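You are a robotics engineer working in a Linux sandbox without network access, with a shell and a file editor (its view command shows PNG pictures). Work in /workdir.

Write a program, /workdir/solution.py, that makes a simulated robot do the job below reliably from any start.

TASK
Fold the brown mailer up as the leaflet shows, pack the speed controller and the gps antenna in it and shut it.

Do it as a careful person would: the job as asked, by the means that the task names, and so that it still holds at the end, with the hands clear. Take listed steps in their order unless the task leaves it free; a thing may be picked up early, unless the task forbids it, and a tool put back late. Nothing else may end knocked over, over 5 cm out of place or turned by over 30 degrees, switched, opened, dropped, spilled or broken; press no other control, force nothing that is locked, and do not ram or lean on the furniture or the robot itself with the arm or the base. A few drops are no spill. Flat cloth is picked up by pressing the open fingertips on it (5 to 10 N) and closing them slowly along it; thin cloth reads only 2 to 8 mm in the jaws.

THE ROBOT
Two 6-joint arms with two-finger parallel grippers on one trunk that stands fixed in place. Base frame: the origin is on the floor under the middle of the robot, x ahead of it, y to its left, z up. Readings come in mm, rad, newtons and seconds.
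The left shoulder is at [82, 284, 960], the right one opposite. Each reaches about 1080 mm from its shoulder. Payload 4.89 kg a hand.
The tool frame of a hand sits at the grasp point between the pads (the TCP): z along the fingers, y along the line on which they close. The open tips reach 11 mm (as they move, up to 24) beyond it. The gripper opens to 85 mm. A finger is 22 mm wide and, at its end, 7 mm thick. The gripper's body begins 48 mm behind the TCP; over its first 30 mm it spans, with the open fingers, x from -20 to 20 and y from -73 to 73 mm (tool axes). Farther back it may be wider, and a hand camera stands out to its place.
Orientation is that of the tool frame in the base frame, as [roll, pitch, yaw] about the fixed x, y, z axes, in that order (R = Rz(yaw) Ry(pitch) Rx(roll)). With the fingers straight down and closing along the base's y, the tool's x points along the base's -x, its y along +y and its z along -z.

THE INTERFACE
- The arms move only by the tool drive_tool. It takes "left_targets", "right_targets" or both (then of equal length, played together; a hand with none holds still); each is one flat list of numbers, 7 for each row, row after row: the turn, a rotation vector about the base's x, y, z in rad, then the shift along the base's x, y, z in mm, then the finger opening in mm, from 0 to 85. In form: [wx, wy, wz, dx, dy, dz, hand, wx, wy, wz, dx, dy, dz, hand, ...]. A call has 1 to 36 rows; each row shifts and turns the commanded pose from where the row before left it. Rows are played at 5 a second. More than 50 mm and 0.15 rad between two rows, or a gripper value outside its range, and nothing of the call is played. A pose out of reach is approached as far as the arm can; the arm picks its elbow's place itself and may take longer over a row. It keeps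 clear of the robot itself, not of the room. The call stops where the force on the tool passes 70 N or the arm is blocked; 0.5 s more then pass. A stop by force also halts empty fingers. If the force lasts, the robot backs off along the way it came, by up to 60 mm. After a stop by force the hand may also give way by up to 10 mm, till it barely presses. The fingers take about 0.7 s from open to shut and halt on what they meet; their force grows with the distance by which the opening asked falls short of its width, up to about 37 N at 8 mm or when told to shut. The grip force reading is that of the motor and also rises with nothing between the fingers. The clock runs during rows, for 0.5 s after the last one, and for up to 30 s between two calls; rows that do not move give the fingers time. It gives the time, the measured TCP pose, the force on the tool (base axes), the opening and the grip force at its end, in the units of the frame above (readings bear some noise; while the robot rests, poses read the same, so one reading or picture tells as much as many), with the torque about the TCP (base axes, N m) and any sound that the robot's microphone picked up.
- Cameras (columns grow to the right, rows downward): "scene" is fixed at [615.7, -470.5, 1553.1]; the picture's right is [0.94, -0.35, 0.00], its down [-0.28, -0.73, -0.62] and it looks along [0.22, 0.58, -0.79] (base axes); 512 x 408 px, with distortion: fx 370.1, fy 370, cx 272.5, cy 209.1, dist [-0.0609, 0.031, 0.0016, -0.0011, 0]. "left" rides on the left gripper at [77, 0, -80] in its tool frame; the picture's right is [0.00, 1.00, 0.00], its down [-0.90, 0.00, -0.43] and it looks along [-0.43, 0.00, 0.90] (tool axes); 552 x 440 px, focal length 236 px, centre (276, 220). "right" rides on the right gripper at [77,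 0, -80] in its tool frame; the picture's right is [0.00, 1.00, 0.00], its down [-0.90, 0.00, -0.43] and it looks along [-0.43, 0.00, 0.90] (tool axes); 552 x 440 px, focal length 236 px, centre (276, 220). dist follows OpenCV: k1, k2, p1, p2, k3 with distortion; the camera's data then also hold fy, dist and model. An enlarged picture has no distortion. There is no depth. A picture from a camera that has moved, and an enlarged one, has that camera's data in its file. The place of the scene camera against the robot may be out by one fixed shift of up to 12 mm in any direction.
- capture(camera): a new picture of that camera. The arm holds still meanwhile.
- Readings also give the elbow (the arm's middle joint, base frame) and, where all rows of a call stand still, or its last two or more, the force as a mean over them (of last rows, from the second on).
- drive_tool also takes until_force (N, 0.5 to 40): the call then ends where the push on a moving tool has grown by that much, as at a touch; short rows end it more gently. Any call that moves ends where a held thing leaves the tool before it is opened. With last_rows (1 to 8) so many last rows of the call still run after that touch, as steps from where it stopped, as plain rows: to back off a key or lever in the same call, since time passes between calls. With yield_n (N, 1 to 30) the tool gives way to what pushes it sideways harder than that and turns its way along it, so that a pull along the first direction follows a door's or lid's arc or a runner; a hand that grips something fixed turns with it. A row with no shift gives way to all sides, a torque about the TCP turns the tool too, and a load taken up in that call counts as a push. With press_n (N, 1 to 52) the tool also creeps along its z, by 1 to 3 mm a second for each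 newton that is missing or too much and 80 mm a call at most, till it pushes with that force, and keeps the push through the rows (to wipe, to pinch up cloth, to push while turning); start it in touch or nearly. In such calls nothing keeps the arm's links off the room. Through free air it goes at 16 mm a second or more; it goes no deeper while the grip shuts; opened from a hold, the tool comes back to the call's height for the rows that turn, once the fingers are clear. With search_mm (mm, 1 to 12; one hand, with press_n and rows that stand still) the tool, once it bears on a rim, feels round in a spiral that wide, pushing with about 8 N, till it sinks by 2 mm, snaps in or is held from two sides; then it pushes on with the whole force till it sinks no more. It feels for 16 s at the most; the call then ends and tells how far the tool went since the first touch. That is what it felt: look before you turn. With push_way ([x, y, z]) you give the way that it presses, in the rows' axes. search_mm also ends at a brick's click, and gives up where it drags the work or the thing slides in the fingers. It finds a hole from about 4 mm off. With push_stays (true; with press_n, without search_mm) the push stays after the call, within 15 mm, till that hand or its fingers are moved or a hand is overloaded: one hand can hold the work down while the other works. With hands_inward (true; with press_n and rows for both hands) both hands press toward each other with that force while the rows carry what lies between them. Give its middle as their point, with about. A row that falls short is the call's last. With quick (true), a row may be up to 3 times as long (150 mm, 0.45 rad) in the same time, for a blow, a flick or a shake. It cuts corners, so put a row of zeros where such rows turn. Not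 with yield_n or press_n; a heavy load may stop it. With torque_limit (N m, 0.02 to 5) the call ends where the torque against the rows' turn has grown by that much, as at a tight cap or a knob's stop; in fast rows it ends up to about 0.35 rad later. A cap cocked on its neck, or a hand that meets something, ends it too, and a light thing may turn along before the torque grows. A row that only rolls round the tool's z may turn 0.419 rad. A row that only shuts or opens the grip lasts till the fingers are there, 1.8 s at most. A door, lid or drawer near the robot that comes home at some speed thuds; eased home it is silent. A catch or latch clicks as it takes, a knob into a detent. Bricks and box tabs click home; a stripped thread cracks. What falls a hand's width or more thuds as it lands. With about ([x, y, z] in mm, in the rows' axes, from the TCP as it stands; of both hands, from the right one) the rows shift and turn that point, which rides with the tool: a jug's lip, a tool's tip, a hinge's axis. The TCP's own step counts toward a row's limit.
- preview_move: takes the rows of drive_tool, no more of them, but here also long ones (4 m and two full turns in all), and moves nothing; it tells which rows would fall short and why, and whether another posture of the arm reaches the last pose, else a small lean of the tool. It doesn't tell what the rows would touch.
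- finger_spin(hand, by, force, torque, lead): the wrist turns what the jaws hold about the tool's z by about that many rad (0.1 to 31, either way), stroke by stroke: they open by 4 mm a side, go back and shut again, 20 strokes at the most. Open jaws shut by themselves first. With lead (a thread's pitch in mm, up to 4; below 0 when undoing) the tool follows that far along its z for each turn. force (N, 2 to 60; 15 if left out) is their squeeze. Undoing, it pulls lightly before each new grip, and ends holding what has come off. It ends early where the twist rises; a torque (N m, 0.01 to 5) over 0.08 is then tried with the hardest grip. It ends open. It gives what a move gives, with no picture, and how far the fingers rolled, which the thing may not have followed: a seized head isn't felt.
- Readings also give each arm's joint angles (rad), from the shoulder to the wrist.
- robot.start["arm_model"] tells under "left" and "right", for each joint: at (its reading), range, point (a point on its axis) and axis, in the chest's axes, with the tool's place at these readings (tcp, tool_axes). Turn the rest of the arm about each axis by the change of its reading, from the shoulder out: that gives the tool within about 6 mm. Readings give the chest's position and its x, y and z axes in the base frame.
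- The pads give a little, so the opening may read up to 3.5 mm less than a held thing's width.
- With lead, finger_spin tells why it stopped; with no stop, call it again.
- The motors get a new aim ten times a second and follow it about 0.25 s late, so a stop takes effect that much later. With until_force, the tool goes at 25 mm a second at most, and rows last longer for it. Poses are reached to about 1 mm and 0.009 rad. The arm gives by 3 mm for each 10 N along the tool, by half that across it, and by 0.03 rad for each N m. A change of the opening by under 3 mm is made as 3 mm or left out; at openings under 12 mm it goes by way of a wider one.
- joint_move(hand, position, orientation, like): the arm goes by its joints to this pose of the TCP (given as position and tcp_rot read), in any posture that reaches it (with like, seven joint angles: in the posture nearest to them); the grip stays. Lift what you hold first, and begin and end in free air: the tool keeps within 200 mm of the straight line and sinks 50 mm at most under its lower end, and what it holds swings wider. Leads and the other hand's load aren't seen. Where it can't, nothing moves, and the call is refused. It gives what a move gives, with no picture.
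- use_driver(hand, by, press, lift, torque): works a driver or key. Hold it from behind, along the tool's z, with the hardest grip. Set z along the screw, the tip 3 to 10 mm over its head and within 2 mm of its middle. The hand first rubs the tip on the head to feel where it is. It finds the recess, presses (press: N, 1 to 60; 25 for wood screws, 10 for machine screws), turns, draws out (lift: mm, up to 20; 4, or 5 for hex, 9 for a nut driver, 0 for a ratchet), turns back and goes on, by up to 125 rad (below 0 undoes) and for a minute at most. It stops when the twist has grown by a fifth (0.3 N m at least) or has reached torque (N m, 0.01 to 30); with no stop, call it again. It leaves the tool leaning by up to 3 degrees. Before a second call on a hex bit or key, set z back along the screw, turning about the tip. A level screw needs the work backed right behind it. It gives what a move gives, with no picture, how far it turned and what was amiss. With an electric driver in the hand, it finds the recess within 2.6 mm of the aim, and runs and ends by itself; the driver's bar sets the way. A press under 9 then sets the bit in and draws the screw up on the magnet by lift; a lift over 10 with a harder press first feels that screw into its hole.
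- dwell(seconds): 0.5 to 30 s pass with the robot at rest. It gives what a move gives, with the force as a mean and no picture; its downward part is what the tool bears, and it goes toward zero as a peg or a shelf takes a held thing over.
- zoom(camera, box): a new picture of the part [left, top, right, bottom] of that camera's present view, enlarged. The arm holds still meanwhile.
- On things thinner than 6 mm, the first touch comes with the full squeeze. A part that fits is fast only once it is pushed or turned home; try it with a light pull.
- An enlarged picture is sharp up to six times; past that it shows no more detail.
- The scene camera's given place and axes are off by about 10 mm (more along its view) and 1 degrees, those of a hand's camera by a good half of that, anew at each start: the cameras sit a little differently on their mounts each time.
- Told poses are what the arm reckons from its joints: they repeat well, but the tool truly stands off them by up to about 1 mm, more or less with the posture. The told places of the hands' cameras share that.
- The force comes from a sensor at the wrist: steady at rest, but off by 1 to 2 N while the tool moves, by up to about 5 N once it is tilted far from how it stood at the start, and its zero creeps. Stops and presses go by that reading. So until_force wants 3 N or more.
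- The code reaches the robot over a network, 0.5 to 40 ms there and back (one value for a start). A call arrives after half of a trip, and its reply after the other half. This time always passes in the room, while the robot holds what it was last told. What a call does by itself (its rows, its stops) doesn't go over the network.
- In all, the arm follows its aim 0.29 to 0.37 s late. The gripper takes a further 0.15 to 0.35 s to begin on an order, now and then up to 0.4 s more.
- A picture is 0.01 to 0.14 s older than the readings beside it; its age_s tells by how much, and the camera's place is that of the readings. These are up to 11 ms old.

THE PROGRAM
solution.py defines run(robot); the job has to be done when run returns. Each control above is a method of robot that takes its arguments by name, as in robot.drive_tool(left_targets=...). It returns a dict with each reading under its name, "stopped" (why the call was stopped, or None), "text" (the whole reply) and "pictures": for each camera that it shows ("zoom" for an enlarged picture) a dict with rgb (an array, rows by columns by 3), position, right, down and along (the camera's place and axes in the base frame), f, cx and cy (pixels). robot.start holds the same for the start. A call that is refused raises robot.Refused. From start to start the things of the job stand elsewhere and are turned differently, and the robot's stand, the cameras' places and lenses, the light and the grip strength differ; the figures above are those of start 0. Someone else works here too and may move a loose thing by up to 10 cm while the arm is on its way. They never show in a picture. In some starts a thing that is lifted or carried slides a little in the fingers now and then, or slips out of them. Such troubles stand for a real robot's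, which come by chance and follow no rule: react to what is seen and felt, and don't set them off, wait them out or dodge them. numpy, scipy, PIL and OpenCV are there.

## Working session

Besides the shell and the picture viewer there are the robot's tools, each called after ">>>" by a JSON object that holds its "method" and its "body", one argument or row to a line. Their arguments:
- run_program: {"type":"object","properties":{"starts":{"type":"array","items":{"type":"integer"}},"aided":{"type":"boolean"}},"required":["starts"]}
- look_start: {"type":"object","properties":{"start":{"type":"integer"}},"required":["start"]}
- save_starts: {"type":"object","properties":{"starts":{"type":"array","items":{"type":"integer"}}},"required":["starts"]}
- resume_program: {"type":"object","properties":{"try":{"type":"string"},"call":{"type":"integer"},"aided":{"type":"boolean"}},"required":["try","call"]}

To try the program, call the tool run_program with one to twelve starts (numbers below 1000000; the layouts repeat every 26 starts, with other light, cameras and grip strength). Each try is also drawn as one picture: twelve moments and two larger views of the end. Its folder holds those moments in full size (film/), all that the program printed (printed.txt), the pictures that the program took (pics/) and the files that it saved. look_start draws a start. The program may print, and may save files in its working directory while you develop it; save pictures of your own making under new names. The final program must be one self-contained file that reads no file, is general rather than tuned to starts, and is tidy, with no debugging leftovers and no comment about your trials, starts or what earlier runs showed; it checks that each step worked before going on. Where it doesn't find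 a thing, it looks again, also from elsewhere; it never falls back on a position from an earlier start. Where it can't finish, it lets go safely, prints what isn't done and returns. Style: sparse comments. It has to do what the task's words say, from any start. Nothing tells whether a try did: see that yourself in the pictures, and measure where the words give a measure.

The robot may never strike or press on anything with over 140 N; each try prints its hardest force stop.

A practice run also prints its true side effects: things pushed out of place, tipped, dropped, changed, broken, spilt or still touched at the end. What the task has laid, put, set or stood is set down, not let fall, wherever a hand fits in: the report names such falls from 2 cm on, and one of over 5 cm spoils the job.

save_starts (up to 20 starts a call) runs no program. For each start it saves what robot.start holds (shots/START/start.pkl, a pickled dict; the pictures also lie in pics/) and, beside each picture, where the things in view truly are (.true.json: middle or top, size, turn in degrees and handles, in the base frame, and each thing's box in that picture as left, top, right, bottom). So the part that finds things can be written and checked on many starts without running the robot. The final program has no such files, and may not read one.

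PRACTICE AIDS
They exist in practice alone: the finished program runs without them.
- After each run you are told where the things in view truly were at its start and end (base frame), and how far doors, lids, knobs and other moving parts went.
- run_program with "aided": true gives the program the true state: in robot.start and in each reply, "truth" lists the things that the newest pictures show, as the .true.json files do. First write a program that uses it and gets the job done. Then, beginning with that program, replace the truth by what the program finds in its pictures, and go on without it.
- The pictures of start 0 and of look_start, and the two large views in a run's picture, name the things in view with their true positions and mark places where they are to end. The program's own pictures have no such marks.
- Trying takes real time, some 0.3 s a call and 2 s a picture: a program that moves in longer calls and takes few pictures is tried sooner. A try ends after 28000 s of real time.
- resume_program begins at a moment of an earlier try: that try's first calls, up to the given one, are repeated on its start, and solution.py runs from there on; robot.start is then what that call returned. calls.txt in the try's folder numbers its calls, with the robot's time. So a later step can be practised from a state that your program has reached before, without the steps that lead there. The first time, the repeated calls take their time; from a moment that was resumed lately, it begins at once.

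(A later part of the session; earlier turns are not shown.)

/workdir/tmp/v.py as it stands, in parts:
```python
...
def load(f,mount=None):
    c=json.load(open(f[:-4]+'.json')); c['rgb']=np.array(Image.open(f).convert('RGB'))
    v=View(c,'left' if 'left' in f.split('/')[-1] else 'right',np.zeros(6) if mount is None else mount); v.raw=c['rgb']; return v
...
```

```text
truly, parts that move: brown mailer right inner wall turns from 90 (shut) to 0 (open) degrees: -0 at the start, -0 to 109.5 on the way, 90.1 at the end; brown mailer right wall top turns from 90 (shut) to 0 (open) degrees: -0 at the start, -0 to 99.2 on the way, 89.2 at the end; brown mailer right back ear turns from 90 (shut) to 0 (open) degrees: 0 at the start, 0 to 90 on the way, 89.4 at the end; brown mailer right outer wall turns from 90 (shut) to 0 (open) degrees: -0 at the start, -1.8 to 90.4 on the way, 89.5 at the end; brown mailer left front ear turns from 90 (shut) to 0 (open) degrees: -0 at the start, -0 to 89.9 on the way, 89.4 at the end; brown mailer right lid wing turns from 90 (shut) to 0 (open) degrees: 0 at the start, 0 to 89.1 on the way, 89 at the end; brown mailer right front ear turns from 90 (shut) to 0 (open) degrees: -0 at the start, -0 to 90 on the way, 89.4 at the end; brown mailer front wall turns from 90 (shut) to 0 (open) degrees: 0 at the start, 0 to 118.4 on the way, 89.2 at the end
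The mailer is packed and shut.

start 1046: the program ran to its end; ended at 465 s after 215 calls; force stops 0; side effects: none; picture: runs/056_start1046/film.png
truly, at the start (base frame, mm): brown mailer middle [798.0, -4.0, 741.0], turned -120.0 degrees; speed controller middle [688.0, 303.0, 748.0], turned 98.0 degrees; brown mailer inside top [802.0, -6.0, 743.0], turned -120.0 degrees; gps antenna middle [781.0, -263.0, 748.0], turned 76.0 degrees; brown mailer right inner wall middle [710.0, -159.0, 741.0], turned to -0.0 degrees (shut 90.0, open 0.0); brown mailer right wall top middle [726.0, -131.0, 741.0], turned to -0.0 degrees (shut 90.0, open 0.0); brown mailer right front ear middle [678.0, -54.0, 741.0], turned to -0.0 degrees (shut 90.0, open 0.0); brown mailer right outer wall middle [742.0, -102.0, 741.0], turned to -0.0 degrees (shut 90.0, open 0.0); brown mailer right back ear middle [817.0, -132.0, 741.0], turned to 0.0 degrees (shut 90.0, open 0.0); brown mailer front wall middle [728.0, 36.0, 741.0], turned to 0.0 degrees (shut 90.0, open 0.0); brown mailer left front ear middle [780.0, 124.0, 741.0], turned to -0.0 degrees (shut 90.0, open 0.0); brown mailer right lid wing middle [892.0, -165.0, 741.0], turned to 0.0 degrees (shut 90.0, open 0.0); brown mailer back wall middle [869.0, -44.0, 741.0], turned to -0.0 degrees (shut 90.0, open 0.0)
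truly, at the end (base frame, mm): brown mailer middle [714.0, -5.0, 741.0], turned 92.0 degrees; brown mailer lid middle [714.0, -5.0, 798.0], turned to 91.4 degrees (shut 90.0, open 0.0); brown mailer left wall top middle [717.0, -85.0, 801.0], turned to 90.1 degrees (shut 90.0, open 0.0); brown mailer right wall top middle [711.0, 75.0, 801.0], turned to 89.8 degrees (shut 90.0, open 0.0); brown mailer front wall middle [766.0, -3.0, 771.0], turned to 89.2 degrees (shut 90.0, open 0.0); brown mailer tuck flap middle [763.0, -3.0, 770.0], turned to 88.2 degrees (shut 90.0, open 0.0); brown mailer left lid wing middle [715.0, -77.0, 777.0], turned to 89.0 degrees (shut 90.0, open 0.0); brown mailer right lid wing middle [710.0, 67.0, 777.0], turned to 89.0 degrees (shut 90.0, open 0.0); brown mailer left inner wall middle [716.0, -81.0, 772.0], turned to 89.2 degrees (shut 90.0, open 0.0); brown mailer right inner wall middle [711.0, 72.0, 772.0], turned to 89.5 degrees (shut 90.0, open 0.0); brown mailer back wall middle [663.0, -7.0, 771.0], turned to 91.2 degrees (shut 90.0, open 0.0); brown mailer left outer wall middle [717.0, -88.0, 771.0], turned to 89.5 degrees (shut 90.0, open 0.0); brown mailer right outer wall middle [711.0, 79.0, 771.0], turned to 89.5 degrees (shut 90.0, open 0.0); leaflet middle [1115.0, 79.0, 873.0], turned -76.0 degrees
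truly, parts that move: brown mailer right inner wall turns from 90 (shut) to 0 (open) degrees: -0 at the start, -0 to 110.5 on the way, 89.5 at the end; brown mailer right wall top turns from 90 (shut) to 0 (open) degrees: -0 at the start, -0 to 99.2 on the way, 89.8 at the end; brown mailer right front ear turns from 90 (shut) to 0 (open) degrees: -0 at the start, -0 to 90 on the way, 89.4 at the end; brown mailer right outer wall turns from 90 (shut) to 0 (open) degrees: -0 at the start, -1.8 to 90.4 on the way, 89.5 at the end; brown mailer right back ear turns from 90 (shut) to 0 (open) degrees: 0 at the start, -0.1 to 90 on the way, 89.4 at the end; brown mailer front wall turns from 90 (shut) to 0 (open) degrees: 0 at the start, -0.2 to 117.9 on the way, 89.2 at the end; brown mailer left front ear turns from 90 (shut) to 0 (open) degrees: -0 at the start, -0 to 90 on the way, 89.4 at the end; brown mailer right lid wing turns from 90 (shut) to 0 (open) degrees: 0 at the start, 0 to 89.1 on the way, 89 at the end
The mailer is packed and shut.

start 1047: the program ran to its end; ended at 471 s after 210 calls; force stops 0; side effects: none; picture: runs/056_start1047/film.png
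truly, at the start (base frame, mm): brown mailer middle [794.0, -198.0, 741.0], turned -47.0 degrees; speed controller middle [818.0, 272.0, 748.0], turned -128.0 degrees; brown mailer inside top [797.0, -195.0, 743.0], turned -47.0 degrees; gps antenna middle [700.0, -369.0, 748.0], turned -157.0 degrees; brown mailer right front ear middle [804.0, -327.0, 741.0], turned to -0.0 degrees (shut 90.0, open 0.0); brown mailer front wall middle [734.0, -252.0, 741.0], turned to 0.0 degrees (shut 90.0, open 0.0); brown mailer left front ear middle [666.0, -176.0, 741.0], turned to -0.0 degrees (shut 90.0, open 0.0); brown mailer right outer wall middle [870.0, -281.0, 741.0], turned to -0.0 degrees (shut 90.0, open 0.0); brown mailer right wall top middle [892.0, -305.0, 741.0], turned to -0.0 degrees (shut 90.0, open 0.0); brown mailer left inner wall middle [673.0, -67.0, 741.0], turned to -0.0 degrees (shut 90.0, open 0.0); brown mailer right inner wall middle [914.0, -329.0, 741.0], turned to -0.0 degrees (shut 90.0, open 0.0); brown mailer left wall top middle [695.0, -90.0, 741.0], turned to -0.0 degrees (shut 90.0, open 0.0); brown mailer left outer wall middle [717.0, -115.0, 741.0], turned to -0.0 degrees (shut 90.0, open 0.0); brown mailer left back ear middle [783.0, -68.0, 741.0], turned to 0.0 degrees (shut 90.0, open 0.0)
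truly, at the end (base frame, mm): brown mailer middle [713.0, -2.0, 741.0], turned 92.0 degrees; brown mailer lid middle [712.0, -2.0, 798.0], turned to 91.4 degrees (shut 90.0, open 0.0); brown mailer right wall top middle [710.0, 78.0, 801.0], turned to 90.1 degrees (shut 90.0, open 0.0); brown mailer left wall top middle [715.0, -82.0, 801.0], turned to 89.8 degrees (shut 90.0, open 0.0); brown mailer front wall middle [765.0, 0.0, 771.0], turned to 89.2 degrees (shut 90.0, open 0.0); brown mailer tuck flap middle [762.0, 0.0, 770.0], turned to 88.2 degrees (shut 90.0, open 0.0); brown mailer right lid wing middle [709.0, 70.0, 777.0], turned to 89.0 degrees (shut 90.0, open 0.0); brown mailer left lid wing middle [714.0, -74.0, 777.0], turned to 89.0 degrees (shut 90.0, open 0.0); brown mailer right inner wall middle [710.0, 74.0, 772.0], turned to 89.2 degrees (shut 90.0, open 0.0); brown mailer left inner wall middle [715.0, -78.0, 772.0], turned to 89.5 degrees (shut 90.0, open 0.0); brown mailer back wall middle [662.0, -4.0, 771.0], turned to 91.2 degrees (shut 90.0, open 0.0); brown mailer right outer wall middle [710.0, 81.0, 771.0], turned to 89.5 degrees (shut 90.0, open 0.0); brown mailer left outer wall middle [716.0, -86.0, 771.0], turned to 89.5 degrees (shut 90.0, open 0.0); leaflet middle [1132.0, -73.0, 873.0], turned -89.0 degrees
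truly, parts that move: brown mailer right front ear turns from 90 (shut) to 0 (open) degrees: -0 at the start, -0 to 90 on the way, 89.4 at the end; brown mailer front wall turns from 90 (shut) to 0 (open) degrees: 0 at the start, -0.5 to 118 on the way, 89.2 at the end; brown mailer left front ear turns from 90 (shut) to 0 (open) degrees: -0 at the start, -0 to 89.9 on the way, 89.4 at the end; brown mailer right outer wall turns from 90 (shut) to 0 (open) degrees: -0 at the start, -1.9 to 90.4 on the way, 89.5 at the end; brown mailer right wall top turns from 90 (shut) to 0 (open) degrees: -0 at the start, -0 to 99.3 on the way, 90.1 at the end; brown mailer left inner wall turns from 90 (shut) to 0 (open) degrees: -0 at the start, -0 to 100.9 on the way, 89.5 at the end; brown mailer right inner wall turns from 90 (shut) to 0 (open) degrees: -0 at the start, -0 to 99.1 on the way, 89.2 at the end; brown mailer left wall top turns from 90 (shut) to 0 (open) degrees: -0 at the start, -0 to 98.8 on the way, 89.8 at the end
The mailer is packed and shut.

start 1048: the program ran to its end; ended at 513 s after 229 calls; force stops 0; side effects: none; picture: runs/056_start1048/film.png
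truly, at the start (base frame, mm): brown mailer middle [757.0, -19.0, 741.0], turned -62.0 degrees; speed controller middle [716.0, 254.0, 748.0], turned 28.0 degrees; brown mailer inside top [760.0, -17.0, 743.0], turned -62.0 degrees; gps antenna middle [719.0, -289.0, 748.0], turned -75.0 degrees; brown mailer left inner wall middle [672.0, 137.0, 741.0], turned to -0.0 degrees (shut 90.0, open 0.0); brown mailer left wall top middle [688.0, 109.0, 741.0], turned to -0.0 degrees (shut 90.0, open 0.0); brown mailer left outer wall middle [703.0, 80.0, 741.0], turned to -0.0 degrees (shut 90.0, open 0.0); brown mailer left back ear middle [778.0, 109.0, 741.0], turned to 0.0 degrees (shut 90.0, open 0.0); brown mailer left front ear middle [638.0, 33.0, 741.0], turned to -0.0 degrees (shut 90.0, open 0.0); brown mailer left lid wing middle [854.0, 139.0, 741.0], turned to 0.0 degrees (shut 90.0, open 0.0); brown mailer right front ear middle [735.0, -147.0, 741.0], turned to -0.0 degrees (shut 90.0, open 0.0); brown mailer front wall middle [686.0, -57.0, 741.0], turned to 0.0 degrees (shut 90.0, open 0.0); brown mailer back wall middle [828.0, 19.0, 741.0], turned to -0.0 degrees (shut 90.0, open 0.0); brown mailer right outer wall middle [810.0, -119.0, 741.0], turned to -0.0 degrees (shut 90.0, open 0.0); brown mailer lid middle [898.0, 57.0, 741.0], turned to -0.0 degrees (shut 90.0, open 0.0); brown mailer right wall top middle [826.0, -148.0, 741.0], turned to -0.0 degrees (shut 90.0, open 0.0)
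truly, at the end (base frame, mm): brown mailer middle [714.0, -1.0, 741.0], turned 94.0 degrees; brown mailer lid middle [714.0, -1.0, 798.0], turned to 91.4 degrees (shut 90.0, open 0.0); brown mailer left wall top middle [719.0, -81.0, 801.0], turned to 89.1 degrees (shut 90.0, open 0.0); brown mailer right wall top middle [709.0, 79.0, 801.0], turned to 88.8 degrees (shut 90.0, open 0.0); brown mailer front wall middle [766.0, 2.0, 771.0], turned to 89.1 degrees (shut 90.0, open 0.0); brown mailer tuck flap middle [763.0, 2.0, 770.0], turned to 88.2 degrees (shut 90.0, open 0.0); brown mailer left lid wing middle [717.0, -73.0, 777.0], turned to 89.0 degrees (shut 90.0, open 0.0); brown mailer right lid wing middle [708.0, 71.0, 777.0], turned to 89.0 degrees (shut 90.0, open 0.0); brown mailer left inner wall middle [719.0, -77.0, 772.0], turned to 90.2 degrees (shut 90.0, open 0.0); brown mailer right inner wall middle [709.0, 75.0, 772.0], turned to 90.5 degrees (shut 90.0, open 0.0); brown mailer back wall middle [663.0, -4.0, 771.0], turned to 91.3 degrees (shut 90.0, open 0.0); brown mailer left outer wall middle [719.0, -84.0, 771.0], turned to 89.5 degrees (shut 90.0, open 0.0); brown mailer right outer wall middle [709.0, 82.0, 771.0], turned to 89.5 degrees (shut 90.0, open 0.0); leaflet middle [1128.0, -45.0, 873.0], turned -99.0 degrees
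truly, parts that move: brown mailer left inner wall turns from 90 (shut) to 0 (open) degrees: -0 at the start, -0 to 106.9 on the way, 90.2 at the end; brown mailer left wall top turns from 90 (shut) to 0 (open) degrees: -0 at the start, -0.2 to 99.1 on the way, 89.1 at the end; brown mailer left outer wall turns from 90 (shut) to 0 (open) degrees: -0 at the start, -0.4 to 90.4 on the way, 89.5 at the end; brown mailer left back ear turns from 90 (shut) to 0 (open) degrees: 0 at the start, 0 to 90 on the way, 89.5 at the end; brown mailer left front ear turns from 90 (shut) to 0 (open) degrees: -0 at the start, -0 to 90 on the way, 89.4 at the end; brown mailer left lid wing turns from 90 (shut) to 0 (open) degrees: 0 at the start, -1.4 to 89 on the way, 89 at the end; brown mailer right front ear turns from 90 (shut) to 0 (open) degrees: -0 at the start, -0 to 90 on the way, 89.4 at the end; brown mailer front wall turns from 90 (shut) to 0 (open) degrees: 0 at the start, -0.2 to 118.3 on the way, 89.1 at the end
The mailer is packed and shut.

start 1049: the program ran to its end; ended at 485 s after 227 calls; force stops 0; side effects: none; picture: runs/056_start1049/film.png
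truly, at the start (base frame, mm): brown mailer middle [777.0, -2.0, 741.0], turned -108.0 degrees; speed controller middle [757.0, 303.0, 748.0], turned 16.0 degrees; brown mailer inside top [781.0, -3.0, 743.0], turned -108.0 degrees; gps antenna middle [809.0, -270.0, 748.0], turned 59.0 degrees; brown mailer right inner wall middle [723.0, -171.0, 741.0], turned to -0.0 degrees (shut 90.0, open 0.0); brown mailer right wall top middle [733.0, -141.0, 741.0], turned to -0.0 degrees (shut 90.0, open 0.0); brown mailer right front ear middle [670.0, -75.0, 741.0], turned to -0.0 degrees (shut 90.0, open 0.0); brown mailer right outer wall middle [743.0, -110.0, 741.0], turned to -0.0 degrees (shut 90.0, open 0.0); brown mailer left front ear middle [732.0, 120.0, 741.0], turned to -0.0 degrees (shut 90.0, open 0.0); brown mailer left inner wall middle [831.0, 167.0, 741.0], turned to -0.0 degrees (shut 90.0, open 0.0); brown mailer left wall top middle [821.0, 137.0, 741.0], turned to -0.0 degrees (shut 90.0, open 0.0); brown mailer right back ear middle [822.0, -124.0, 741.0], turned to 0.0 degrees (shut 90.0, open 0.0); brown mailer left outer wall middle [811.0, 106.0, 741.0], turned to -0.0 degrees (shut 90.0, open 0.0); brown mailer front wall middle [700.0, 23.0, 741.0], turned to 0.0 degrees (shut 90.0, open 0.0); brown mailer right lid wing middle [902.0, -140.0, 741.0], turned to 0.0 degrees (shut 90.0, open 0.0); brown mailer left back ear middle [884.0, 71.0, 741.0], turned to 0.0 degrees (shut 90.0, open 0.0)
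truly, at the end (base frame, mm): brown mailer middle [713.0, -1.0, 741.0], turned 93.0 degrees; brown mailer lid middle [713.0, -1.0, 798.0], turned to 91.4 degrees (shut 90.0, open 0.0); brown mailer left wall top middle [717.0, -82.0, 801.0], turned to 89.2 degrees (shut 90.0, open 0.0); brown mailer right wall top middle [709.0, 79.0, 801.0], turned to 88.8 degrees (shut 90.0, open 0.0); brown mailer front wall middle [765.0, 1.0, 771.0], turned to 89.2 degrees (shut 90.0, open 0.0); brown mailer tuck flap middle [762.0, 1.0, 770.0], turned to 88.2 degrees (shut 90.0, open 0.0); brown mailer left lid wing middle [716.0, -74.0, 777.0], turned to 89.0 degrees (shut 90.0, open 0.0); brown mailer right lid wing middle [708.0, 71.0, 777.0], turned to 89.0 degrees (shut 90.0, open 0.0); brown mailer left inner wall middle [717.0, -78.0, 772.0], turned to 90.1 degrees (shut 90.0, open 0.0); brown mailer right inner wall middle [709.0, 75.0, 772.0], turned to 90.5 degrees (shut 90.0, open 0.0); brown mailer back wall middle [662.0, -4.0, 771.0], turned to 91.2 degrees (shut 90.0, open 0.0); brown mailer left outer wall middle [717.0, -85.0, 771.0], turned to 89.5 degrees (shut 90.0, open 0.0); brown mailer right outer wall middle [709.0, 82.0, 771.0], turned to 89.5 degrees (shut 90.0, open 0.0); leaflet middle [1153.0, -37.0, 873.0], turned -91.0 degrees
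truly, parts that move: brown mailer right inner wall turns from 90 (shut) to 0 (open) degrees: -0 at the start, -0 to 110.3 on the way, 90.5 at the end; brown mailer right wall top turns from 90 (shut) to 0 (open) degrees: -0 at the start, -0.1 to 99.1 on the way, 88.8 at the end; brown mailer right front ear turns from 90 (shut) to 0 (open) degrees: -0 at the start, -0 to 90 on the way, 89.4 at the end; brown mailer right outer wall turns from 90 (shut) to 0 (open) degrees: -0 at the start, -1.7 to 90.4 on the way, 89.5 at the end; brown mailer left front ear turns from 90 (shut) to 0 (open) degrees: -0 at the start, -0 to 90 on the way, 89.4 at the end; brown mailer left inner wall turns from 90 (shut) to 0 (open) degrees: -0 at the start, -0 to 110.8 on the way, 90.1 at the end; brown mailer left wall top turns from 90 (shut) to 0 (open) degrees: -0 at the start, -0.3 to 98.6 on the way, 89.2 at the end; brown mailer right back ear turns from 90 (shut) to 0 (open) degrees: 0 at the start, 0 to 90 on the way, 89.4 at the end
The mailer is packed and shut.
```

```bash
cd /workdir && cp solution.py solution_v6.py; ls runs/056_start1040/pics | tail -30 | tr '\n' ' '; cat > tmp/packed.py <<'E'
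import glob,sys,cv2,numpy as np
tiles=[]
for d in sorted(sum((glob.glob(f'/workdir/runs/{a}_start*') for a in sys.argv[1:]),[])):
    P=sorted(glob.glob(d+'/pics/*_right.png'))
    import json
    # the last picture taken close above the box
    best=None
    for p in P:
        j=json.load(open(p[:-4]+'.json')); pos=j['position']
        if pos[2]<1000 and abs(pos[1])<140: best=p
    im=cv2.imread(best); im=cv2.resize(im,(300,240),interpolation=cv2.INTER_AREA); cv2.putText(im,d.split('start')[1]+' '+best.split('/')[-1][:3],(4,18),0,.6,(0,255,255),2); tiles.append(im)
while len(tiles)%4: tiles.append(tiles[0]*0)
cv2.imwrite('/workdir/tmp/packed.png',np.vstack([np.hstack(tiles[i:i+4]) for i in range(0,len(tiles),4)]))
E
python3 tmp/packed.py 056; cat runs/056_start104*/printed.txt | sort | uniq -c
```

```text
205_left.json 205_left.png 209_right.json 209_right.png 217_left.json 217_left.png 219_right.json 219_right.png 225_right.json 225_right.png 229_left.json 229_left.png 230_right.json 230_right.png 238_left.json 238_left.png 239_right.json 239_right.png 248_left.json 248_left.png 249_right.json 249_right.png 258_left.json 258_left.png 259_right.json 259_right.png 268_left.json 268_left.png 269_right.json 269_right.png      10 The mailer is packed and shut.
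```

View /workdir/tmp/packed.png

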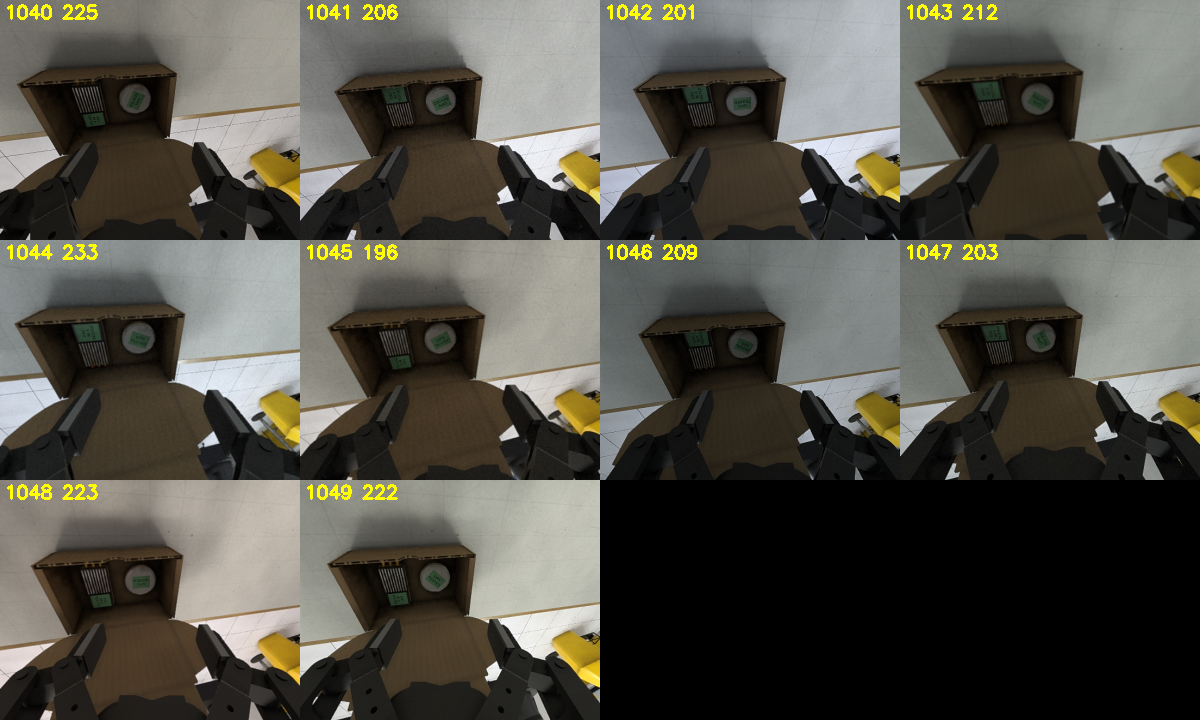

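```bash
cd /workdir && cmp solution.py solution_v6.py && echo same && ls && ls -d runs/* 2>/dev/null | tail -12; cat tmp/packed.py
```

```text
same
dev
pics
runs
shots
solution.py
solution_v6.py
src
src_old1
src_v1
src_v2
src_v3
src_v4
src_v5
src_v6
start0
tmp
runs/054_start6
runs/055_start6
runs/056_start1040
runs/056_start1041
runs/056_start1042
runs/056_start1043
runs/056_start1044
runs/056_start1045
runs/056_start1046
runs/056_start1047
runs/056_start1048
runs/056_start1049
import glob,sys,cv2,numpy as np
tiles=[]
for d in sorted(sum((glob.glob(f'/workdir/runs/{a}_start*') for a in sys.argv[1:]),[])):
    P=sorted(glob.glob(d+'/pics/*_right.png'))
    import json
    # the last picture taken close above the box
    best=None
    for p in P:
        j=json.load(open(p[:-4]+'.json')); pos=j['position']
        if pos[2]<1000 and abs(pos[1])<140: best=p
    im=cv2.imread(best); im=cv2.resize(im,(300,240),interpolation=cv2.INTER_AREA); cv2.putText(im,d.split('start')[1]+' '+best.split('/')[-1][:3],(4,18),0,.6,(0,255,255),2); tiles.append(im)
while len(tiles)%4: tiles.append(tiles[0]*0)
cv2.imwrite('/workdir/tmp/packed.png',np.vstack([np.hstack(tiles[i:i+4]) for i in range(0,len(tiles),4)]))
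```

```bash
cd /workdir && sed -n 1,420p solution.py
```

```text
"""Folds the mailer, packs the speed controller and the GPS antenna in it and shuts it.

Lengths are in mm, angles in degrees. A frame is (origin, axes), a pose is (TCP, tool axes, opening).
The mailer's frame lies under the middle of its bottom panel, with y toward the lid and z up.
"""
import re

import cv2
import numpy as np
from scipy.optimize import least_squares
from scipy.spatial.transform import Rotation

TABLE = 740.0
HANDS = {'left': 1, 'right': -1}
HAND_ON = {1: 'left', -1: 'right'}
DOWN = np.diag([-1.0, 1.0, -1.0])
X, Y, Z = np.eye(3)
ORIGIN = (np.zeros(3), np.eye(3))


class Failed(Exception):
    pass


def vec(*v):
    return np.array(v, float)


def norm(v):
    return float(np.linalg.norm(v))


def sin(deg):
    return np.sin(np.radians(deg))


def cos(deg):
    return np.cos(np.radians(deg))


def wrap(deg):
    return (deg + 180) % 360 - 180


def rot(axis, deg):
    return cv2.Rodrigues(np.radians(deg) * np.asarray(axis, float))[0]


def heading(v):
    return np.degrees(np.arctan2(v[1], v[0]))


def flat(x, y, yaw):
    return vec(x, y, TABLE), rot(Z, yaw)


def carry(frame, points):
    return np.asarray(points, float) @ frame[1].T + frame[0]


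def place(frame, pose):
    return (carry(frame, pose[0]), frame[1] @ pose[1], *pose[2:])


def relative(frame, pose):
    return (frame[1].T @ (pose[0] - frame[0]), frame[1].T @ pose[1], *pose[2:])


def shifted(pose, by):
    return (pose[0] + np.asarray(by, float), *pose[1:])


def backed(pose, by):
    return shifted(pose, -by * pose[1][:, 2])


def opened(pose, width):
    return (*pose[:2], width)


def swung(pose, point, axis, deg):
    turn = rot(axis, deg)
    return (point + turn @ (pose[0] - point), turn @ pose[1], *pose[2:])


# ---------------------------------------------------------------- the mailer's shape

CARD = 3.0
FRONT = vec(0, -51.5, 1.5)
BACK = vec(0, 51.5, 1.5)
MIDDLE = vec(0, 51.5, 0)


def make_panels():
    """name: (parent, point on the crease, its axis, outline in the flat blank)"""
    def both(half):
        return half + [(-x, y) for x, y in half[::-1]]

    panels = {
        'bottom': (None, BACK, -X, both([(83.3, -51.5), (83.3, 51.5)])),
        'front': ('bottom', FRONT, -X, both([(80, -51.5), (80, -109.5)])),
        'back': ('bottom', BACK, X, both([(80, 51.5), (80, 110.4)])),
        'lid': ('back', vec(0, 110.4, 1.5), X, both([(72, 110.4), (72, 210.2)])),
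        'tuck': ('lid', vec(0, 210.2, 1.5), X, both([(67, 210.2), (67, 244), (61.5, 254.5), (50, 260.7)]))}
    ear = [(80, 54.5), (122, 54.5), (126, 58), (126, 92), (102, 106.3), (80, 107.4)]
    wing = [(72, 111), (80, 113), (97, 123), (110, 137), (121, 154), (121, 184.5), (72, 201.5)]
    for s in (1, -1):
        for name, parent, crease, outline in (
                ('front ear', 'front', 80, [(x, -y) for x, y in ear]),
                ('back ear', 'back', 80, ear),
                ('outer', 'bottom', 83.3, [(83.3, -52), (142.3, -52), (142.3, 52), (83.3, 52)]),
                ('top', ('outer', s), 142.3, [(142.3, -48), (149, -48), (149, 48), (142.3, 48)]),
                ('inner', ('top', s), 149, [(149, -48), (204.6, -45), (204.6, 45), (149, 48)]),
                ('wing', 'lid', 72, wing)):
            panels[name, s] = (parent, vec(s * crease, 0, 1.5), -s * Y, [(s * x, y) for x, y in outline])
    return panels


def along_rim(corners):
    points = []
    for face in np.split(corners, 2):
        for a, b in zip(face, np.roll(face, 1, 0)):
            n = max(1, round(norm(b - a) / 4))
            points.append(a + np.outer((np.arange(n) + 0.5) / n, b - a))
    return np.vstack(points)


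PANELS = make_panels()
CORNERS = {name: np.array([(x, y, z) for z in (0, CARD) for x, y in p[3]]) for name, p in PANELS.items()}
RIMS = {name: along_rim(corners) for name, corners in CORNERS.items()}


class Mailer:
    """A place on the table and the angle of each crease; 'bottom' is the tilt about the back crease."""

    def __init__(self, x, y, yaw, folds=()):
        self.x, self.y, self.yaw, self.folds = x, y, yaw, dict(folds)
        self.frame = flat(x, y, yaw)
        self.middle = carry(self.frame, MIDDLE)
        self.panel = {None: self.frame}
        for name, (parent, point, axis, _) in PANELS.items():
            self.panel[name] = self.panel[parent]
            if self.folds.get(name):
                self.panel[name] = place(self.panel[parent], swung(ORIGIN, point, axis, self.folds[name]))

    @staticmethod
    def around(middle, yaw, folds=()):
        return Mailer(*(middle[:2] - (rot(Z, yaw) @ MIDDLE)[:2]), yaw, folds)

    def moved(self, dx, dy, turn):
        return Mailer.around(self.middle + (dx, dy, 0), self.yaw + turn, self.folds)

    def folded(self, folds):
        return Mailer(self.x, self.y, self.yaw, {**self.folds, **folds})

    def slabs(self):
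        return [carry(self.panel[name], corners) for name, corners in CORNERS.items()]

    def rim(self):
        return np.vstack([carry(self.panel[name], points) for name, points in RIMS.items()])


# ---------------------------------------------------------------- seeing

ITEMS = {'speed controller': ('left', 38.0), 'gps antenna': ('right', 52.0)}
ITEM_HEIGHT = 16.0
EDGE_BAND = 12.0


def sample(image, uv):
    uv = np.asarray(uv, np.float32)
    grid = uv.reshape(len(uv), -1, 2)
    return cv2.remap(image, grid[..., 0], grid[..., 1], cv2.INTER_LINEAR).reshape(uv.shape[:-1] + image.shape[2:])


class View:
    """A hand camera's picture. card is +1 on card, -1 on anything else and 0 where it can't be told."""

    def __init__(self, picture, hand, mount):
        self.hand, self.mount = hand, mount
        self.origin = np.array(picture['position'], float)
        self.axes = np.column_stack([picture[k] for k in ('right', 'down', 'along')]).astype(float)
        self.focal, self.centre = picture['f'], vec(picture['cx'], picture['cy'])
        rgb = cv2.GaussianBlur(np.asarray(picture['rgb'], np.float32), (0, 0), 0.6) + 1
        light = rgb.mean(2)
        pale = rgb[light > np.percentile(light, 55)]
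        for _ in range(3):
            white = np.median(pale, 0)
            tint = np.ptp(pale / white, axis=1)
            pale = pale[tint <= np.percentile(tint, 70)]
        self.rgb = rgb / white
        r, g, b = np.moveaxis(self.rgb, 2, 0)
        self.light = (r + g + b) / 3
        self.warm = (r - b) / (r + b + 0.04)
        self.green = (g - np.maximum(r, b)) / (g + 0.1)
        dark = ((self.light < 0.3) & (cv2.blur(self.warm, (3, 3)) < 0.12)).astype(np.uint8)
        dark = cv2.dilate(cv2.morphologyEx(dark, cv2.MORPH_OPEN, np.ones((5, 5))), np.ones((7, 7)))
        self.card = (np.clip((self.warm - 0.14) / 0.12, -1, 1) * (1 - dark)).astype(np.float32)
        self.small = cv2.resize(self.card, None, fx=0.25, fy=0.25, interpolation=cv2.INTER_AREA)

    def pose(self, mount=None):
        mount = self.mount if mount is None else mount
        return self.origin + self.axes @ mount[:3], self.axes @ rot(mount[3:], 1)

    def project(self, points, mount=None):
        origin, axes = self.pose(mount)
        q = (points - origin) @ axes
        return self.centre + self.focal * q[..., :2] / np.maximum(q[..., 2:], 5)

    def ground(self, uv, z):
        origin, axes = self.pose()
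        ray = axes @ np.append((uv - self.centre) / self.focal, 1)
        return origin + ray * (z - origin[2]) / ray[2]

    def from_above(self, image, xs, ys, z):
        grid = np.stack([*np.meshgrid(xs, ys, indexing='ij'), np.full((len(xs), len(ys)), z)], -1)
        return sample(image, self.project(grid))

    def silhouette(self, mailer, scale):
        image = np.zeros([round(n * scale) for n in self.card.shape], np.uint8)
        slabs = mailer.slabs()
        uv = (self.project(np.vstack(slabs)) + 0.5) * scale - 0.5
        uv = np.clip(uv * 16, -2e5, 2e5).astype(np.int32)
        for corners in np.split(uv, np.cumsum([len(s) for s in slabs])[:-1]):
            cv2.fillConvexPoly(image, cv2.convexHull(corners), 1, shift=4)
        return image

    def overlap(self, mailer):
        return float((self.silhouette(mailer, 0.25) * self.small).sum())

    def outline(self, mailer, reach):
        """Rim points on the silhouette, their normals, where card really ends, and how many were looked for."""
        uv = self.project(mailer.rim())
        mask = self.silhouette(mailer, 3)
        depth = sample(cv2.distanceTransform(mask, cv2.DIST_L2, 3), uv * 3 + 1)
        soft = cv2.GaussianBlur(mask.astype(np.float32), (0, 0), 4)
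        normal = np.column_stack([sample(soft, uv * 3 + 1 - d) - sample(soft, uv * 3 + 1 + d) for d in np.eye(2)])
        steep = np.linalg.norm(normal, axis=1)
        inside = ((uv > 4) & (uv < vec(*self.card.shape[::-1]) - 5)).all(1)
        index = np.flatnonzero(inside & (depth < 2.2) & (steep > 0.16))
        uv, normal = uv[index], normal[index] / steep[index, None]
        if len(index) == 0:
            return index, normal, uv, 0
        steps = np.arange(-reach - 4, reach + 4.1, 0.5)
        across = uv[:, None] + steps[:, None] * normal[:, None]
        line = sample(self.card, across)
        windows = np.lib.stride_tricks.sliding_window_view(line, 17, axis=1)
        drop = np.minimum(windows[..., :4].mean(2), -windows[..., -4:].mean(2))
        rise = np.gradient(sample(self.rgb, across)[..., 2], axis=1).clip(1e-3)
        best = np.argmax(np.minimum(drop, 0.3) + 2 * rise[:, 8:-8] - 0.01 * np.abs(steps[8:-8]), axis=1)
        weight = rise ** 3 * (np.abs(steps - steps[8:-8][best, None]) < 1.6)
        offset = weight @ steps / weight.sum(1)
        found = drop[np.arange(len(uv)), best] > 0.15
        visible = found | (np.abs(line).min(1, where=np.abs(steps) > 1.6, initial=1) > 0.02)
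        return index[found], normal[found], (uv + offset[:, None] * normal)[found], visible.sum()


def cover(views, mailer):
    return sum(view.overlap(mailer) for view in views)


def climb(views, mailer, stride, loose=()):
    """Slides, turns and folds the model till its silhouette covers the most card."""
    best = cover(views, mailer)
    while stride > 1.5:
        tries = [mailer.moved(*(step * d)) for d in np.diag([1, 1, 0.5]) for step in (stride, -stride)]
        tries += [mailer.folded({name: mailer.folds.get(name, 0) + step})
                  for name in loose for step in (stride, -stride)]
        scores = [cover(views, m) for m in tries]
        if max(scores) > best + 1:
            best, mailer = max(scores), tries[int(np.argmax(scores))]
        else:
            stride /= 2
    return mailer


def scan(views, mailer, loose):
    """Tries each loose crease at all angles, and takes another where that covers clearly more card."""
    for name in loose:
        best = max((mailer.folded({name: angle}) for angle in range(-30, 120, 15)), key=lambda m: cover(views, m))
        if cover(views, best) > cover(views, mailer) + 10:
            mailer = best
    return mailer


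def refine(views, mailer, loose=(), mounts=()):
    """Fits the place, the loose creases (name: spread) and the given camera mounts to the card's edges.

    Returns the mailer and the share of its visible outline that agrees with the pictures."""
    loose, guess = {name: spread for name, spread in dict(loose).items() if spread}, mailer
    spread = np.array([50, 50, 50, *loose.values(), *[8, 8, 8, 1, 1, 1] * len(mounts)], float)
    p = np.concatenate([np.zeros(3 + len(loose)), *[mounts[hand] for hand in mounts]])

    def unpack(p):
        folds = {name: guess.folds.get(name, 0) + change for name, change in zip(loose, p[3:])}
        return guess.folded(folds).moved(*p[:3]), dict(zip(mounts, p[3 + len(loose):].reshape(-1, 6)))

    def misfit(p):
        model, mount = unpack(p)
        rim = model.rim()
        return np.concatenate([((view.project(rim[index], mount.get(view.hand)) - uv) * normal).sum(1)
                               for view, (index, normal, uv, _) in zip(views, seen)] + [p / spread])

    for reach in (10, 6, 3, 2):
        seen = [view.outline(mailer, reach) for view in views]
        if sum(len(s[0]) for s in seen) < 25:
            return guess, 0.0
        fit = least_squares(misfit, p, loss='cauchy', f_scale=reach / 4, max_nfev=15)
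        p = fit.x
        mailer, mount = unpack(p)
        for hand in mounts:
            mounts[hand][:] = mount[hand]
    return mailer, (np.abs(fit.fun[:-len(p)]) < 1.5).sum() / sum(s[3] for s in seen)


def search_blank(views):
    xs, ys = np.arange(450, 1020, 5), np.arange(-640, 640, 5)
    solid = cv2.blur(sum(v.from_above(v.card, xs, ys, TABLE + CARD) for v in views).clip(-1, 1), (33, 33))
    i, j = np.unravel_index(np.argmax(solid), solid.shape)
    tries = [climb(views, Mailer.around(vec(xs[i], ys[j]), yaw), 24) for yaw in range(0, 360, 20)]
    return max(tries, key=lambda m: cover(views, m))


def find_edge(views):
    """x of the table's near edge, from the inner border of its tan edging."""
    xs, ys = np.arange(480, 800), np.arange(-500, 500, 4)
    score = np.zeros(len(xs))
    for view in views:
        card = view.from_above(view.card, xs, ys, TABLE)
        band, beyond = np.roll(card, 5, 0), np.maximum(np.roll(card, -5, 0), np.roll(card, -15, 0))
        blue = np.gradient(view.from_above(view.rgb[..., 2], xs, ys, TABLE), axis=0)
        score += (((band > 0.5) & (beyond < -0.3)) * blue.clip(0)).sum(1)
    score[:8] = score[-16:] = 0
    near = np.abs(xs - xs[np.argmax(score)]) <= 3
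    return xs[near] @ score[near] / score[near].sum() - EDGE_BAND if score.max() > 1.5 else None


def finned(view, frame):
    """How much the patch at frame looks like cooling fins: rippled, mid grey and not brown."""
    uv = view.project(carry(frame, np.moveaxis(np.mgrid[-10:10:0.5, -14:14:0.5, 0:1][..., 0], 0, 2)))
    light = sample(view.light, uv)
    fine, coarse = (cv2.GaussianBlur(light.mean(0), (0, 0), sigma) for sigma in (1, 3))
    return (4 * np.median(np.abs(fine - coarse)) / max(light.mean(), 0.05) - abs(np.median(light) - 0.52)
            - 2 * max(np.median(sample(view.warm, uv)) - 0.04, 0))


def find_items(view, level=TABLE):
    """name: frame under the item's middle. Both carry a green label; the controller's lies at its +x end."""
    top, span, found = level + ITEM_HEIGHT, np.arange(-60, 60.1, 0.5), {}
    blobs = cv2.morphologyEx((view.green > 0.1).astype(np.uint8), cv2.MORPH_CLOSE, np.ones((3, 3)))
    _, _, stats, centres = cv2.connectedComponentsWithStats(blobs)
    for k in np.argsort(stats[1:, cv2.CC_STAT_AREA]) + 1:
        centre = view.ground(centres[k], top)
        if stats[k, cv2.CC_STAT_AREA] < 20 or norm(centre - view.origin) > 800:
            continue
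        green, light = (view.from_above(image, centre[0] + span, centre[1] + span, top)
                        for image in (view.green, view.light))
        offsets = np.stack(np.meshgrid(span, span, indexing='ij'), -1)
        near = np.linalg.norm(offsets, axis=2) < 27
        label = near & (green > max(0.06, 0.5 * np.percentile(green[near], 95)))
        if label.sum() < 600 or light[near].min() <= 0:
            continue
        middle, size, angle = cv2.minAreaRect(offsets[label].astype(np.float32))
        centre, axes = vec(*(centre[:2] + middle), level), rot(Z, angle + 90 * (size[0] > size[1]))
        x, y = np.moveaxis((offsets - middle) @ axes[:2, :2], 2, 0)
        beside = np.maximum(np.abs(x) - min(size) / 2, np.abs(y) - max(size) / 2)
        pale = np.median(light[(beside > 1) & (beside < 3)]) > 1.15 * np.median(light[label])
        if pale and 17 < min(size) < 24.5 and 25 < max(size) < 33:
            found['gps antenna'] = (centre, np.eye(3))
        elif 24.5 < min(size) < 32 and 30 < max(size) < 40:
            axes = max(axes, axes @ rot(Z, 180), key=lambda a: finned(view, (centre + a @ (-32, 0, ITEM_HEIGHT), a)))
            found['speed controller'] = (centre - 25 * axes[:, 0], axes)
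    return found


# ---------------------------------------------------------------- moving

def tip_length(width):
    return np.sqrt(57.5 ** 2 - (width / 2 - 5.7) ** 2) - 33


def tips(point, spin=0, lean=0, toward=0, width=0, pad=0):
    """Fingertips (or the pad on one side) at point, closing along x turned by spin, the wrist leaning to a heading."""
    axes = rot((-sin(toward), cos(toward), 0), lean) @ rot(Z, spin + 90) @ DOWN
    return point - axes @ vec(0, pad * width / 2, tip_length(width)), axes, width


def lookout(target, distance, twist, pitch=0, lean=0):
    """The pose from which the hand's camera sees target clear of the fingers."""
    axes = rot(Y, -pitch) @ rot(X, -lean) @ rot(Z, twist) @ DOWN
    return target - axes @ (distance * vec(-sin(17), 0, cos(17)) + (77, 0, -80)), axes, 85


def from_shoulder(hand, point):
    return (point - (60, 420 * HANDS[hand], 0)) * (1, 1, 0)


def in_reach(hand, pose):
    fingers = pose[1][:, 2]
    wrist = pose[0] - 242 * fingers
    out = from_shoulder(hand, wrist)
    pitch = np.degrees(np.arctan2(-fingers @ out / norm(out), -fingers[2]))
    return np.hypot(np.sqrt(out @ out - 134 ** 2) - 100 * cos(pitch), wrist[2] - 960 + 100 * sin(pitch)) < 800


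def drawn_in(hand, pose):
    while not in_reach(hand, pose):
        pose = shifted(pose, -0.01 * from_shoulder(hand, pose[0]))
    return pose


def room_for(pose, mailer):
    """The level distance from the fingers, their links and the camera to any card that stands higher."""
    half = pose[2] / 2
    parts = [(x, side * (half + out), z) for x in (-11, 11) for side in (-1, 1)
             for out, z in ((7, 18), (14, 5), (32, -30))] + [(x, 0, -90) for x in range(-60, 101, 20)]
    offsets = mailer.rim() - carry(pose, parts)[:, None]
    return np.linalg.norm(offsets[..., :2], axis=2).min(where=offsets[..., 2] > 5, initial=np.inf)
```

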